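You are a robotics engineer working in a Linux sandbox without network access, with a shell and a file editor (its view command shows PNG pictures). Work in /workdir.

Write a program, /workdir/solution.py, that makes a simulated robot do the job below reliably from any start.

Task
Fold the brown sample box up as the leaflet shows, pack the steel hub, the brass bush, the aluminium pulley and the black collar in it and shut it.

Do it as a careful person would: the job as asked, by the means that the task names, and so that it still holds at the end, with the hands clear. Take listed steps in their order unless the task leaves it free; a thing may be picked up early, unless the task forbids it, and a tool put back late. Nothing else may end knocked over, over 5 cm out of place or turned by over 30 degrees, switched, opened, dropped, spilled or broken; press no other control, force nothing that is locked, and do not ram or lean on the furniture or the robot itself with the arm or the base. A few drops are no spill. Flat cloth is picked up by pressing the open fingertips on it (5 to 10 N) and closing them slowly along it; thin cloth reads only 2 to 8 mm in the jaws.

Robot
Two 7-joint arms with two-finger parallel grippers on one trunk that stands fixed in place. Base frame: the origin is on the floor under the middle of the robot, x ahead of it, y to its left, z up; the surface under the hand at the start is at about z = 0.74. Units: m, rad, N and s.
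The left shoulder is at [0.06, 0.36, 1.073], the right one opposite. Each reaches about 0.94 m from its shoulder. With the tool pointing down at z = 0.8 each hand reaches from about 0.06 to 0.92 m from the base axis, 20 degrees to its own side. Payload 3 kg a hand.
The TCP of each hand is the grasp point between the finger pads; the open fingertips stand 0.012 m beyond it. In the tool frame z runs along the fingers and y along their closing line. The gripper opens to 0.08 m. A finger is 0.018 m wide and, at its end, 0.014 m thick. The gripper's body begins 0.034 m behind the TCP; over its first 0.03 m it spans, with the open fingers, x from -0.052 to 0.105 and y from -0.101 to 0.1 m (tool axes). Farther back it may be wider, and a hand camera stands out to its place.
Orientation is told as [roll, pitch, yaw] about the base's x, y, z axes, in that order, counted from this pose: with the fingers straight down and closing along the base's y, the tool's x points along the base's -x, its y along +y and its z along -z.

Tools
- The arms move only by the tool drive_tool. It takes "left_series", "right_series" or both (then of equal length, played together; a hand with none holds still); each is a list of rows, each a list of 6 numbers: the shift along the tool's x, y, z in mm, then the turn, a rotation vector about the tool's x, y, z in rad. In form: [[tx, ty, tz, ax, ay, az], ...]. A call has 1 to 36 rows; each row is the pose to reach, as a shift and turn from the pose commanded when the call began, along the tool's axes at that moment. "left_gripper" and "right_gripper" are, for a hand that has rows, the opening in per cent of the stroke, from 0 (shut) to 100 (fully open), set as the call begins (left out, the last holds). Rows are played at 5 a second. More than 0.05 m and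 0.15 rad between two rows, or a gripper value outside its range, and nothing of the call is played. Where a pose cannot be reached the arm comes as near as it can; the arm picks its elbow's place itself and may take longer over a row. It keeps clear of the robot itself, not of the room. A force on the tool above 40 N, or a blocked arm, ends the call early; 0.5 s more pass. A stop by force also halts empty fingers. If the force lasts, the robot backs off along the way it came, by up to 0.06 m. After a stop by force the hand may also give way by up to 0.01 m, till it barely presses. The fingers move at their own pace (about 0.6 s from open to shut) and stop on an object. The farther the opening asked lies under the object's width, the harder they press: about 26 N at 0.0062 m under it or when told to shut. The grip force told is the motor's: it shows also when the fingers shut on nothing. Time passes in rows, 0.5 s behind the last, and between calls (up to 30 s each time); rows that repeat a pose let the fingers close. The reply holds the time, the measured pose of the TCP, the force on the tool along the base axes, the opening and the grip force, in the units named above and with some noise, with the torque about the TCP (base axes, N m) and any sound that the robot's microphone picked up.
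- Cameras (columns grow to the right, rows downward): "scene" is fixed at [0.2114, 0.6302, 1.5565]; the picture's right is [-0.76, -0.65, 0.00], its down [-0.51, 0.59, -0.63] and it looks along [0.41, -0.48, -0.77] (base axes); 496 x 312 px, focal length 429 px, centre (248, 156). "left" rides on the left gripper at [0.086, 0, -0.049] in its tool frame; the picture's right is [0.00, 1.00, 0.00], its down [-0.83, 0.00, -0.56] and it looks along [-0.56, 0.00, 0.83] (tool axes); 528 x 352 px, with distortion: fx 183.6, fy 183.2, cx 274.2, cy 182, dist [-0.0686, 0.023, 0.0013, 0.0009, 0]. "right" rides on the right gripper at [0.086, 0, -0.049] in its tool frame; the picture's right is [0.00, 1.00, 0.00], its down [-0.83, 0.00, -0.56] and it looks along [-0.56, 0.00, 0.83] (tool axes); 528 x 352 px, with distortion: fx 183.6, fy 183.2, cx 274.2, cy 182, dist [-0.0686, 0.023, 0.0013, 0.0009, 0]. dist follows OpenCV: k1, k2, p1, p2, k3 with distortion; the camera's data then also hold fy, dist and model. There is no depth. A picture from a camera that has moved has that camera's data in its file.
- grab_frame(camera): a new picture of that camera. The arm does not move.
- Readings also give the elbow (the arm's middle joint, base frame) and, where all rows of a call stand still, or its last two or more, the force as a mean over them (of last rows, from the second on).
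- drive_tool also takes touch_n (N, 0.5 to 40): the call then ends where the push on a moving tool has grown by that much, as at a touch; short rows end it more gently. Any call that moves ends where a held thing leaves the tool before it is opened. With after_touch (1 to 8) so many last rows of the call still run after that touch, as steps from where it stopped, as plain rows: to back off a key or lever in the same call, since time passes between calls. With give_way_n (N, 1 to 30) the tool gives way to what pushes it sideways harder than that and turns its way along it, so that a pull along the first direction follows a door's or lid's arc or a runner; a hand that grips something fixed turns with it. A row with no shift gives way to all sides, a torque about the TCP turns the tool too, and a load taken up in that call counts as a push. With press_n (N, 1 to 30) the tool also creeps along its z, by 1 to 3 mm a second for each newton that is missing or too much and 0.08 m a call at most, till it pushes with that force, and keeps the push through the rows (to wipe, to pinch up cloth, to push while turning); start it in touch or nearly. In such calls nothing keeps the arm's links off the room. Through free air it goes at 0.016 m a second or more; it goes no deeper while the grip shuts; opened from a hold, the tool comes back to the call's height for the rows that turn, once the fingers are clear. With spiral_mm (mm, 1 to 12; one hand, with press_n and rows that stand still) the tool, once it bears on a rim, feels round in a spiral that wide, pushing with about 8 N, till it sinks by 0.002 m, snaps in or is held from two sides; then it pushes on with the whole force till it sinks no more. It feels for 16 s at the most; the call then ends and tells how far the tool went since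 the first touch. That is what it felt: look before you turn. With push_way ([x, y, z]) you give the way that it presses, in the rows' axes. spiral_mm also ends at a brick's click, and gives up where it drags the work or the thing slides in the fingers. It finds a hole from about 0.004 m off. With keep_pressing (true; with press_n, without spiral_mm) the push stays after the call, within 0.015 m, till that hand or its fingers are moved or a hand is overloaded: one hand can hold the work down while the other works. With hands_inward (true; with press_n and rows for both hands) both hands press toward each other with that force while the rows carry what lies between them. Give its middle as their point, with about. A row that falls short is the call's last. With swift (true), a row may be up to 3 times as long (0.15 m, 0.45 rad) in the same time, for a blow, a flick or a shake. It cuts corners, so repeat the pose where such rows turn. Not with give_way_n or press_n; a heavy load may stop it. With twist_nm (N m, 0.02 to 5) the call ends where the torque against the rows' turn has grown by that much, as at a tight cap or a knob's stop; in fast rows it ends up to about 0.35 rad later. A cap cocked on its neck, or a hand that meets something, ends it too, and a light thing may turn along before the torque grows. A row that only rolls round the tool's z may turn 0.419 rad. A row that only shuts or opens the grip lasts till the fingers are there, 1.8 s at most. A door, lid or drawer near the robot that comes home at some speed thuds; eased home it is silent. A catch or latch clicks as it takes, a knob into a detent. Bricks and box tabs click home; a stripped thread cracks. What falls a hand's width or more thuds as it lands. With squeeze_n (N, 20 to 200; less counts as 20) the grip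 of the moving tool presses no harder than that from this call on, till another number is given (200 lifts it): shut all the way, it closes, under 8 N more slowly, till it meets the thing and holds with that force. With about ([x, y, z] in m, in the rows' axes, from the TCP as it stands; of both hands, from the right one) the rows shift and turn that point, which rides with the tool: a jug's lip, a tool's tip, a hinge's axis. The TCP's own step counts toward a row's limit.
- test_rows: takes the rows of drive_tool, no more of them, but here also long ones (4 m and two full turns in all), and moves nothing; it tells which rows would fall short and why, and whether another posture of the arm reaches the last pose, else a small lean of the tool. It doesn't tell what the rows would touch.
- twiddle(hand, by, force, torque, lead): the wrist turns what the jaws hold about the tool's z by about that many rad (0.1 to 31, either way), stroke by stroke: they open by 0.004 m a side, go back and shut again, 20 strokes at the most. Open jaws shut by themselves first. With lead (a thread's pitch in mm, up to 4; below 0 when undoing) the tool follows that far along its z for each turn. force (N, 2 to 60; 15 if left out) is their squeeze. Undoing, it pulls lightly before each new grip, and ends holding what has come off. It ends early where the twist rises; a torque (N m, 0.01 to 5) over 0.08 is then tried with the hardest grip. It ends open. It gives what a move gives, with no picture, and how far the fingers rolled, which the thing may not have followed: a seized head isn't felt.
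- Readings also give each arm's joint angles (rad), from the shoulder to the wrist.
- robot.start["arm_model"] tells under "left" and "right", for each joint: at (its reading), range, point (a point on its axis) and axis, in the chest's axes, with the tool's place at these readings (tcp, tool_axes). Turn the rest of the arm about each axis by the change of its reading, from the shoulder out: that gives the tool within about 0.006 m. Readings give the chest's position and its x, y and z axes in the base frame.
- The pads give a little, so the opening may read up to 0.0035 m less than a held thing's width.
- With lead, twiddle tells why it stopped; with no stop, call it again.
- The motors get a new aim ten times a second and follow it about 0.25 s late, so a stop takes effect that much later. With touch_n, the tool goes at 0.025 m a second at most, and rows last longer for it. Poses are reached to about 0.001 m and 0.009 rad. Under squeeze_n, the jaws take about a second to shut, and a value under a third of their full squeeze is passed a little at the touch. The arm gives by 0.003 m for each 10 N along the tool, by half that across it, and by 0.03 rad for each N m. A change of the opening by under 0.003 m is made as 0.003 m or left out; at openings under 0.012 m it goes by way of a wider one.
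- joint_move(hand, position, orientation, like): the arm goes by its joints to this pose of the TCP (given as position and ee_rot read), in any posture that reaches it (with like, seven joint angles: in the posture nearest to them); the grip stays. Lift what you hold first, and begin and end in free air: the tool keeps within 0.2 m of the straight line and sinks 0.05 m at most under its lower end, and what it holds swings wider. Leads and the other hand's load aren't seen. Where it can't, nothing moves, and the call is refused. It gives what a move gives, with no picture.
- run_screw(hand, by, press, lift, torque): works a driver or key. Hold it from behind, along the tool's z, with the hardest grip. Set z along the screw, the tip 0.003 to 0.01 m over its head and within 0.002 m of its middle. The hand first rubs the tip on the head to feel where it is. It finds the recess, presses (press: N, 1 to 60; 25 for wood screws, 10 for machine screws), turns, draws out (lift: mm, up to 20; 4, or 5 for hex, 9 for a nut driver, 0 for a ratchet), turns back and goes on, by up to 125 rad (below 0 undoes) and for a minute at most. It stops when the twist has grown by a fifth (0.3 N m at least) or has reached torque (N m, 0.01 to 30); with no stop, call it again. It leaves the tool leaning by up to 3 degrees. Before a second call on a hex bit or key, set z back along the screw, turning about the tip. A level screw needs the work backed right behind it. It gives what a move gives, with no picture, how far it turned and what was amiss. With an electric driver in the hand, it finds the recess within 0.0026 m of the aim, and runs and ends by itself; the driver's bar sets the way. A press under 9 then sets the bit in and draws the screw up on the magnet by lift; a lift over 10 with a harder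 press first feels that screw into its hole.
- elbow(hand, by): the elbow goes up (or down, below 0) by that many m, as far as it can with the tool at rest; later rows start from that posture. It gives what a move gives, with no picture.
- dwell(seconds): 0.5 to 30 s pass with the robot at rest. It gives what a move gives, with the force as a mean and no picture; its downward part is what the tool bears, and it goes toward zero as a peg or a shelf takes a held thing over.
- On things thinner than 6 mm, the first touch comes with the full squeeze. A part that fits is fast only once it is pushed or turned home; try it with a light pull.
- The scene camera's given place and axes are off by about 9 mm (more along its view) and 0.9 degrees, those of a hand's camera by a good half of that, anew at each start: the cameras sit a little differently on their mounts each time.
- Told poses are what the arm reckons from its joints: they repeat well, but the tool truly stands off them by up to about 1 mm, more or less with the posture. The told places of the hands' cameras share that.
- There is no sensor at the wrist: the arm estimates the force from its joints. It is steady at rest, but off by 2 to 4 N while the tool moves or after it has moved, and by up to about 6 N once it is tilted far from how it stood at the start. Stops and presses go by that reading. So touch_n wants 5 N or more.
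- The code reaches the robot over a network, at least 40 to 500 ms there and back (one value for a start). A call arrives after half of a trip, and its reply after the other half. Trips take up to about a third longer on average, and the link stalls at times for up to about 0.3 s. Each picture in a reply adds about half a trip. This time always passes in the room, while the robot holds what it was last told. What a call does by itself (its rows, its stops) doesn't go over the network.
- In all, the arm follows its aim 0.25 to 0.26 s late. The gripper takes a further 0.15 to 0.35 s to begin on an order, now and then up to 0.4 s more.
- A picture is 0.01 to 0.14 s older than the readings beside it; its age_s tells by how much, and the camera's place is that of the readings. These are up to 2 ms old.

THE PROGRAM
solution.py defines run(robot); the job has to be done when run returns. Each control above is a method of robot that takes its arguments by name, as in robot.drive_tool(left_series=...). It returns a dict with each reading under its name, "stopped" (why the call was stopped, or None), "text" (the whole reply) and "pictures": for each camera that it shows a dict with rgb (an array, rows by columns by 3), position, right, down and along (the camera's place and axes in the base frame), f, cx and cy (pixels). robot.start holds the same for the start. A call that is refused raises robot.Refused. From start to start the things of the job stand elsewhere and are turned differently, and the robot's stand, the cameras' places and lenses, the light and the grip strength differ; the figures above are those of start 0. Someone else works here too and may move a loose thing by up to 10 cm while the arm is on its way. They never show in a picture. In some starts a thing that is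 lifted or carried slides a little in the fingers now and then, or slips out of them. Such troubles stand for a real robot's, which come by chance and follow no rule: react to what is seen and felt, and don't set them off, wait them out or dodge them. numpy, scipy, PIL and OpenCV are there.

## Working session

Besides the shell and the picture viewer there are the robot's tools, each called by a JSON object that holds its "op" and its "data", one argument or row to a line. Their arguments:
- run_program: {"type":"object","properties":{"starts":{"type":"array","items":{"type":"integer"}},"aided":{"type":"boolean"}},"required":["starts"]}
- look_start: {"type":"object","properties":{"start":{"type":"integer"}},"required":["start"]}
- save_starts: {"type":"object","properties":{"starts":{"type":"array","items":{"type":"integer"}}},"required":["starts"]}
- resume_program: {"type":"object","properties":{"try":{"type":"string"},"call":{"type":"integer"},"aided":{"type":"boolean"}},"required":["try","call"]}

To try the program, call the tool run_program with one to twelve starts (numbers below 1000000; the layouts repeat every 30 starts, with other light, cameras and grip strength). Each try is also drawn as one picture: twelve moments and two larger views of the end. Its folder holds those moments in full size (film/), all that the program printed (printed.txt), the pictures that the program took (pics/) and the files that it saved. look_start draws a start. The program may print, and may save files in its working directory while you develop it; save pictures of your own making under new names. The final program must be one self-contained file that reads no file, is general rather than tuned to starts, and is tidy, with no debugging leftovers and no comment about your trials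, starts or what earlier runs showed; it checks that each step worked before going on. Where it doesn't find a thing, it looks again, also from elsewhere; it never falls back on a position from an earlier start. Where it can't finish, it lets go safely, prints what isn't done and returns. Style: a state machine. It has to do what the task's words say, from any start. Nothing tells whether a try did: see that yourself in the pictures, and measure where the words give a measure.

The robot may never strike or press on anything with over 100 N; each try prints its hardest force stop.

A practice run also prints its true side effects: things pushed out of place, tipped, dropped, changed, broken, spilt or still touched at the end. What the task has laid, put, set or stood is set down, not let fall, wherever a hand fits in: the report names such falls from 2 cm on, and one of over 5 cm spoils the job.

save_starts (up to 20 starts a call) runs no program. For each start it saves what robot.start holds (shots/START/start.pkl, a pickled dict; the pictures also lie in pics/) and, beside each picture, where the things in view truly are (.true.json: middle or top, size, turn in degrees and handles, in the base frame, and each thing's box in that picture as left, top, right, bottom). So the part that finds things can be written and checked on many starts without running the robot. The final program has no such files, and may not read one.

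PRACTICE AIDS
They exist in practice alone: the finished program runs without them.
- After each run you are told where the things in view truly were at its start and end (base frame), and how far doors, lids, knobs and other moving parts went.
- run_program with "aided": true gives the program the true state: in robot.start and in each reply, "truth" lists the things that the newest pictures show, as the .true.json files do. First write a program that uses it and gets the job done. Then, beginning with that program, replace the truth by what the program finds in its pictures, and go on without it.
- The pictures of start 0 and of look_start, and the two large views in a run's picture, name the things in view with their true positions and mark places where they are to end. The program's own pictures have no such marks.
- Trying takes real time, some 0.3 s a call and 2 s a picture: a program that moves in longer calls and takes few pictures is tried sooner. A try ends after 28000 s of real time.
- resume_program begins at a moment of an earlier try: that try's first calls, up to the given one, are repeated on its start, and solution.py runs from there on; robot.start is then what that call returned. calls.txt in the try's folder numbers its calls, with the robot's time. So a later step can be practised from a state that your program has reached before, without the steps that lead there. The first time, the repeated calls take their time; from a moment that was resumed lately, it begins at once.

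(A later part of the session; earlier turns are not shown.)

{"op": "resume_program", "data": {
  "try": "052_start13",
  "call": 187,
  "aided": true
}}

```text
start 13: the program ran to its end; ended at 733 s after 157 calls; force stops 0; side effects: none; picture: runs/053_start13/film.png
truly, at the start (base frame, m): brown sample box middle [0.508, 0.151, 0.741], turned 0.0 degrees; steel hub middle [0.575, -0.122, 0.75], turned 137.0 degrees; brown sample box inside top [0.508, 0.153, 0.743], turned 0.0 degrees; brass bush middle [0.431, -0.043, 0.75], turned -177.0 degrees; aluminium pulley middle [0.55, -0.251, 0.75], turned -21.0 degrees; black collar middle [0.46, -0.185, 0.748], turned 71.0 degrees; brown sample box back wall middle [0.508, 0.252, 0.741], turned to -0.0 degrees (shut 90.0, open 0.0); brown sample box right back ear middle [0.618, 0.252, 0.741], turned to 0.0 degrees (shut 90.0, open 0.0); brown sample box right side middle [0.619, 0.152, 0.741], turned to 0.0 degrees (shut 90.0, open 0.0); brown sample box lid middle [0.508, 0.348, 0.741], turned to 0.0 degrees (shut 90.0, open 0.0); brown sample box right lid wing middle [0.608, 0.351, 0.741], turned to 0.0 degrees (shut 90.0, open 0.0); brown sample box left back ear middle [0.398, 0.251, 0.741], turned to 0.0 degrees (shut 90.0, open 0.0); brown sample box left side middle [0.398, 0.151, 0.741], turned to 0.0 degrees (shut 90.0, open 0.0); brown sample box left lid wing middle [0.407, 0.35, 0.741], turned to 0.0 degrees (shut 90.0, open 0.0); brown sample box front wall middle [0.509, 0.051, 0.741], turned to -0.0 degrees (shut 90.0, open 0.0); brown sample box right front ear middle [0.619, 0.049, 0.741], turned to -0.0 degrees (shut 90.0, open 0.0)
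truly, at the end (base frame, m): brown sample box middle [0.422, -0.123, 0.742], turned -35.0 degrees; brown sample box inside top [0.423, -0.122, 0.743], turned -35.0 degrees; aluminium pulley middle [0.55, -0.251, 0.75], turned -21.0 degrees; brown sample box lid middle [0.535, 0.037, 0.741], turned to 0.0 degrees (shut 90.0, open 0.0); brown sample box right lid wing middle [0.619, -0.018, 0.742], turned to 0.0 degrees (shut 90.0, open 0.0); brown sample box left lid wing middle [0.455, 0.098, 0.742], turned to 0.6 degrees (shut 90.0, open 0.0); brown sample box lid flap middle [0.588, 0.112, 0.742], turned to 0.1 degrees (shut 90.0, open 0.0); brown sample box back wall middle [0.48, -0.041, 0.742], turned to -0.0 degrees (shut 90.0, open 0.0); brown sample box left back ear middle [0.417, -0.026, 0.766], turned to 83.9 degrees (shut 90.0, open 0.0); brown sample box right back ear middle [0.516, -0.095, 0.766], turned to 82.8 degrees (shut 90.0, open 0.0); brown sample box left side middle [0.351, -0.073, 0.766], turned to 88.8 degrees (shut 90.0, open 0.0); brown sample box right side middle [0.493, -0.173, 0.766], turned to 88.8 degrees (shut 90.0, open 0.0); brown sample box inner wall middle [0.382, -0.18, 0.767], turned to 99.5 degrees (shut 90.0, open 0.0); brown sample box wall top middle [0.38, -0.183, 0.79], turned to 79.5 degrees (shut 90.0, open 0.0); brown sample box front wall middle [0.378, -0.186, 0.766], turned to 89.5 degrees (shut 90.0, open 0.0); leaflet middle [0.846, 0.263, 0.873], turned -79.0 degrees
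truly, parts that move: brown sample box back wall turns from 90 (shut) to 0 (open) degrees: -0 at the start, -0 to 0.2 on the way, -0 at the end; brown sample box right back ear turns from 90 (shut) to 0 (open) degrees: 0 at the start, 0 to 82.9 on the way, 82.8 at the end; brown sample box right side turns from 90 (shut) to 0 (open) degrees: 0 at the start, 0 to 88.9 on the way, 88.8 at the end; brown sample box lid turns from 90 (shut) to 0 (open) degrees: 0 at the start, 0 to 0 on the way, 0 at the end; brown sample box right lid wing turns from 90 (shut) to 0 (open) degrees: 0 at the start, 0 to 12.4 on the way, 0 at the end; brown sample box left back ear turns from 90 (shut) to 0 (open) degrees: 0 at the start, 0 to 84 on the way, 83.9 at the end; brown sample box left side turns from 90 (shut) to 0 (open) degrees: 0 at the start, 0 to 88.9 on the way, 88.8 at the end; brown sample box left lid wing turns from 90 (shut) to 0 (open) degrees: 0 at the start, 0 to 5.6 on the way, 0.6 at the end
resync {'left': array([0.023, 0.146]), 'right': array([0.02 , 0.103])}
[469.2] down L(-135.5,209.4,20.9)F[1,-2,0] R(25.5,221.6,5.9)F[-8,-4,26] | box[0.419,-0.121,0.742] y-35.0 t0 Rb=82.9 Lb=83.9 Ls=88.9 Rs=88.9 In=99.4 Rf=89.6
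2:2.6,-0 1:1.8,-0 0:0.2,0 -1:0.1,2 -2:0.0,5 -3:-0.1,8 -2:0.0,5 -1:0.0,3 0:0.4,0 1:2.0,-1 2:2.2,-1 
N9 l2 u4 z-0.5: 0.1/0.9 N-3 0.0 | -0.1/0.5 N11 0.0 | 3.4/0.0 N7 2.0 | 3.9/-0.2 N11 1.3 | 5.2/1.0 N7 2.6 | 7.7/3.5 N9 5.6 | 
N12 l2 u5 z-0.5: 0.4/1.0 N-1 0.1 | -0.0/0.5 N14 0.1 | 4.1/0.1 N13 1.4 | 4.9/0.1 N12 1.4 | 5.7/0.6 N10 2.2 | 9.1/4.0 N11 4.6 | 
N12 l5 u5 z-0.5: 1.3/2.1 N5 0.5 | 0.8/1.4 N19 0.5 | 4.5/0.2 N17 0.5 | 4.5/-0.0 N17 0.5 | 6.3/1.6 N14 0.5 | 8.2/3.5 N13 0.5 | 
N12 l2 u5 z-1.5: -0.2/0.5 N1 0.5 | -0.3/-0.0 N16 0.5 | 3.9/0.1 N11 1.7 | 4.4/0.1 N17 1.4 | 5.1/0.1 N12 1.4 | 7.2/2.0 N12 4.0 | 
N15 l2 u5 z-0.5: 0.7/1.5 N-1 0.6 | 0.1/0.7 N15 0.5 | 4.4/0.3 N10 1.2 | 4.4/-0.2 N14 1.2 | 5.6/0.8 N10 2.0 | 8.7/3.8 N12 5.3 | 
[602.2] down L(-24.9,203.7,4.5)F[-6,2,26] R(134.8,209.9,20.9)F[0,1,0] | box[0.424,-0.123,0.742] y-35.0 t0 Lw=0.6 Lb=83.9 Rb=82.8 Rs=88.8 Ls=88.8 In=99.4 Top=79.6
2:2.3,1 1:1.5,0 0:1.2,3 -1:1.2,6 -2:1.1,8 -3:1.1,10 -2:1.1,8 -1:1.1,6 0:1.2,4 1:1.2,2 2:1.2,0 
N9 l2 u4 z-0.5: 0.9/1.6 N-0 0.2 | 1.0/1.9 N8 0.2 | 5.4/1.4 N6 4.0 | 5.0/1.1 N7 1.4 | 6.9/2.8 N7 3.6 | 9.7/5.6 N8 7.9 | 
N12 l2 u5 z-0.5: 0.9/1.9 N-2 0.5 | 1.2/2.0 N13 0.5 | 6.1/1.2 N13 6.9 | 6.3/1.2 N13 5.1 | 7.5/2.5 N14 7.3 | 11.0/5.9 N14 12.1 | 
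N12 l5 u5 z-0.5: 1.0/1.7 N-3 0.0 | 1.0/1.7 N13 0.0 | 5.6/1.1 N14 0.0 | 6.2/1.2 N15 0.0 | 6.4/1.3 N16 0.1 | 8.1/3.0 N15 2.6 | 
N12 l2 u5 z-1.5: 0.9/1.2 N-3 0.9 | 1.3/1.5 N12 0.9 | 6.2/1.3 N11 7.5 | 6.4/1.2 N13 4.1 | 7.1/1.9 N12 5.0 | 10.7/5.3 N11 10.4 | 
N15 l2 u5 z-0.5: 1.2/1.8 N-2 0.0 | 1.2/1.8 N15 0.0 | 6.2/1.2 N15 6.7 | 6.4/1.3 N15 5.6 | 8.5/3.4 N14 8.8 | 10.9/5.8 N16 12.4 |
```

```bash
cd /workdir && ls && cat lib.py
```

```text
__pycache__
at.sh
fing.pkl
kin.py
last.sh
lay.py
lib.py
pics
runs
shots
solution.py
start0
steps.py
v
vis.py
Try 046 call 125 = ears done, hands up. (lg prints the clock; ./at.sh clock gives the call number)
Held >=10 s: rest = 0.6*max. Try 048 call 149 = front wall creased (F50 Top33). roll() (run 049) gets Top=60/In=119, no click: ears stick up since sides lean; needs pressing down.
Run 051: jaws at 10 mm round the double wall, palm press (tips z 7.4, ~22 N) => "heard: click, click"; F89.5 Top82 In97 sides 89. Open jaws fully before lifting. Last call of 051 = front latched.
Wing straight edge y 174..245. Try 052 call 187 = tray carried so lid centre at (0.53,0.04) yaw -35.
import numpy as np, cv2, pickle, os
from scipy.spatial.transform import Rotation as Rot
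np.set_printoptions(precision=4, suppress=True, linewidth=200)
R0=np.diag([-1.,1,-1])
def rot(ax,deg):
    a={'x':[1,0,0],'y':[0,1,0],'z':[0,0,1]}[ax] if isinstance(ax,str) else np.array(ax,float)/np.linalg.norm(ax)
    return Rot.from_rotvec(np.radians(deg)*np.array(a,float)).as_matrix()
def T(R=np.eye(3),p=(0,0,0)):
    M=np.eye(4); M[:3,:3]=R; M[:3,3]=p; return M
def meas(r,h):
    return T(Rot.from_euler('xyz',r[h+'_ee_rot']).as_matrix()@R0, r[h+'_position'])
def interp(A,B,t):
    rv=Rot.from_matrix(A[:3,:3].T@B[:3,:3]).as_rotvec()
    return T(A[:3,:3]@Rot.from_rotvec(rv*t).as_matrix(), A[:3,3]*(1-t)+B[:3,3]*t)
def dist(A,B):
    return np.linalg.norm(A[:3,3]-B[:3,3]), Rot.from_matrix(A[:3,:3].T@B[:3,:3]).magnitude()
def row(A,B):
    D=np.linalg.inv(A)@B
    return [float(v) for v in list(D[:3,3]*1000)+list(Rot.from_matrix(D[:3,:3]).as_rotvec())]
class Bot:
    def __init__(s,robot):
        s.robot=robot; s.r=robot.start; s.cmd={h:meas(s.r,h) for h in ('left','right')}; s.n=0; s.quiet=False
    def go(s,left=None,right=None,step=0.04,astep=0.13,hold=0,**kw):
        W={h:(w if isinstance(w,list) else [w]) for h,w in (('left',left),('right',right)) if w is not None}
        n=max(len(w) for w in W.values())
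        for h in W: W[h]=[s.cmd[h]]+W[h]+[W[h][-1]]*(n-len(W[h]))
        P={h:[] for h in W}
        for i in range(n):
            k=1
            for h in W:
                d,a=dist(W[h][i],W[h][i+1]); k=max(k,int(np.ceil(d/step-1e-6)),int(np.ceil(a/astep-1e-6)))
            for h in W: P[h]+=[interp(W[h][i],W[h][i+1],(j+1)/k) for j in range(k)]
        for h in W: P[h]+=[P[h][-1]]*hold
        N=len(next(iter(P.values())))
        for i in range(0,N,36):
            a={h+'_series':[row(s.cmd[h],p) for p in P[h][i:i+36]] for h in P}
            s.r=s.robot.drive_tool(**a,**kw); s.n+=1
            for h in P: s.cmd[h]=P[h][i:i+36][-1]
            if s.r['stopped']:
                print('STOPPED',s.r['stopped'])
                for h in P: s.cmd[h]=meas(s.r,h)
                break
            for h in ([] if s.quiet else P):
                d,a=dist(s.cmd[h],meas(s.r,h))
                f=np.linalg.norm(s.r[h+'_contact_force'])
                if d>0.003+f*0.0005 or a>0.03+f*0.004: print('SHORT',s.n,h,round(d,4),round(a,3),round(f),s.r[h+'_joint angles'])
                if d>0.015+f*0.0005 or a>0.15: raise SystemExit
        return s.r
    def air(s,**kw):
        G={h:(kw[h][-1] if isinstance(kw[h],list) else kw[h]) for h in ('left','right') if h in kw}
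        s.quiet=True; s.go(**kw)
        for i in range(3):
            off={h:G[h] for h in G if dist(G[h],meas(s.r,h))[0]>0.0025 or dist(G[h],meas(s.r,h))[1]>0.02}
            if not off: break
            print('resync',{h:np.round(dist(G[h],meas(s.r,h)),3) for h in off})
            for h in off: s.cmd[h]=meas(s.r,h)
            s.go(**off)
        else: print('CANNOT'); raise SystemExit
        s.quiet=False
    def pic(s,c):
        s.g=s.robot.grab_frame(camera=c); s.n+=1
        return s.g['pictures'][c]
SH={'left side':'Ls','right side':'Rs','left front ear':'Lf','right front ear':'Rf','left back ear':'Lb','right back ear':'Rb','front wall':'F','wall top':'Top','inner wall':'In','back wall':'B','lid':'Lid','left lid wing':'Lw','right lid wing':'Rw','lid flap':'Fl'}
def tr(r):
    out=[]
    for t in r.get('truth',[]):
        n=t['name'].replace('brown sample box','').strip()
        if n=='': out.insert(0,f"box{t['centre']} y{t['yaw']} t{t['tilt']}")
        elif n in SH and abs(t['now'])>0.4: out.append(f"{SH[n]}={t['now']}")
    return ' '.join(out)
def log(b,tag='',h='left'):
    r=b.r
    print(f"[{b.n}] {tag} p={np.array(r[h+'_position'])} F={r[h+'_contact_force']} w={r[h+'_width']} g={r[h+'_finger_force']} | {tr(r)}", [l for l in r['text'].split('\n') if 'sound' in l.lower() or 'heard' in l.lower()] or '')
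def truebox(r):
    th={t['name'].replace('brown sample box','').strip():t for t in r['truth']}
    loc={'left side':(-110.6,0),'right side':(110.6,0),'back wall':(0,100.8),'front wall':(0,-100.8),'inner wall':(0,-155.1),'left back ear':(-110.5,100.2),'right back ear':(110.5,100.2),'left front ear':(-110.5,-102.4),'right front ear':(110.5,-102.4),'lid':(0,196.5),'left lid wing':(-100.4,199.3),'right lid wing':(100.4,199.3),'lid flap':(0,287.3),'':(0,0)}
    A=np.array([loc[k] for k in th if k in loc])/1000; B=np.array([th[k]['centre'][:2] for k in th if k in loc])
    a=(A-A.mean(0))@[1,1j]; c=(B-B.mean(0))@[1,1j]
    y=np.angle((a.conj()*c).sum()); R=rot('z',np.degrees(y))
    o=B.mean(0)-R[:2,:2]@A.mean(0)
    return T(R,[o[0],o[1],0.74])
def tip(F,R,p,off=(0,0,12)):
    return F@T(R,(np.array(p,float)-R@np.array(off,float))/1000)
def ang(r,k):
    for t in r['truth']:
        if SH.get(t['name'].replace('brown sample box','').strip())==k: return t['now']
def ori(az,lx=0,ly=0):
    """camera toward azimuth az (deg, box frame); top of hand leans by (lx,ly) deg toward +x,+y"""
    R=rot('z',az-180)@R0
    a=np.hypot(lx,ly)
    return R if a<1e-9 else rot([-ly,lx,0],a)@R
def lg(b,tag=''):
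    r=b.r; s=''
    for h in ('left','right'):
        p=(np.linalg.inv(b.F)@meas(r,h)@[0,0,.012,1])[:3]*1000
        s+=f" {h[0].upper()}({p[0]:.1f},{p[1]:.1f},{p[2]:.1f})F{np.round(r[h+'_contact_force']).astype(int).tolist()}".replace(', ',',')
    print(f"[{r['clock']:.1f}] {tag}{s} | {tr(r)}".replace(', ',','), *[l for l in r['text'].split('\n') if 'sound' in l.lower() or 'heard' in l.lower()])
def sn(d): return np.sin(np.radians(d))
def cs(d): return np.cos(np.radians(d))
def thing(r,name):
    for t in r['truth']:
        if t['name']==name: return t
def truebox2(r):
    th={t['name'].replace('brown sample box','').strip():t for t in r['truth']}
    loc={'left side':(-86.5,0),'right side':(86.5,0),'back wall':(0,76.6),'front wall':(0,-76.6)}
    A=[(0,0)]+[loc[k] for k in th if k in loc]; B=[th['']['centre'][:2]]+[th[k]['pivot'][:2] for k in th if k in loc]
    A=np.array(A)/1000; B=np.array(B)
    a=(A-A.mean(0))@[1,1j]; c=(B-B.mean(0))@[1,1j]
    y=np.angle((a.conj()*c).sum()+0.01*np.exp(1j*np.radians(th['']['yaw']))); R=rot('z',np.degrees(y))
    o=B.mean(0)-R[:2,:2]@A.mean(0)
    return T(R,[o[0],o[1],0.74])
W0=T(p=[0,0,0.74])
```

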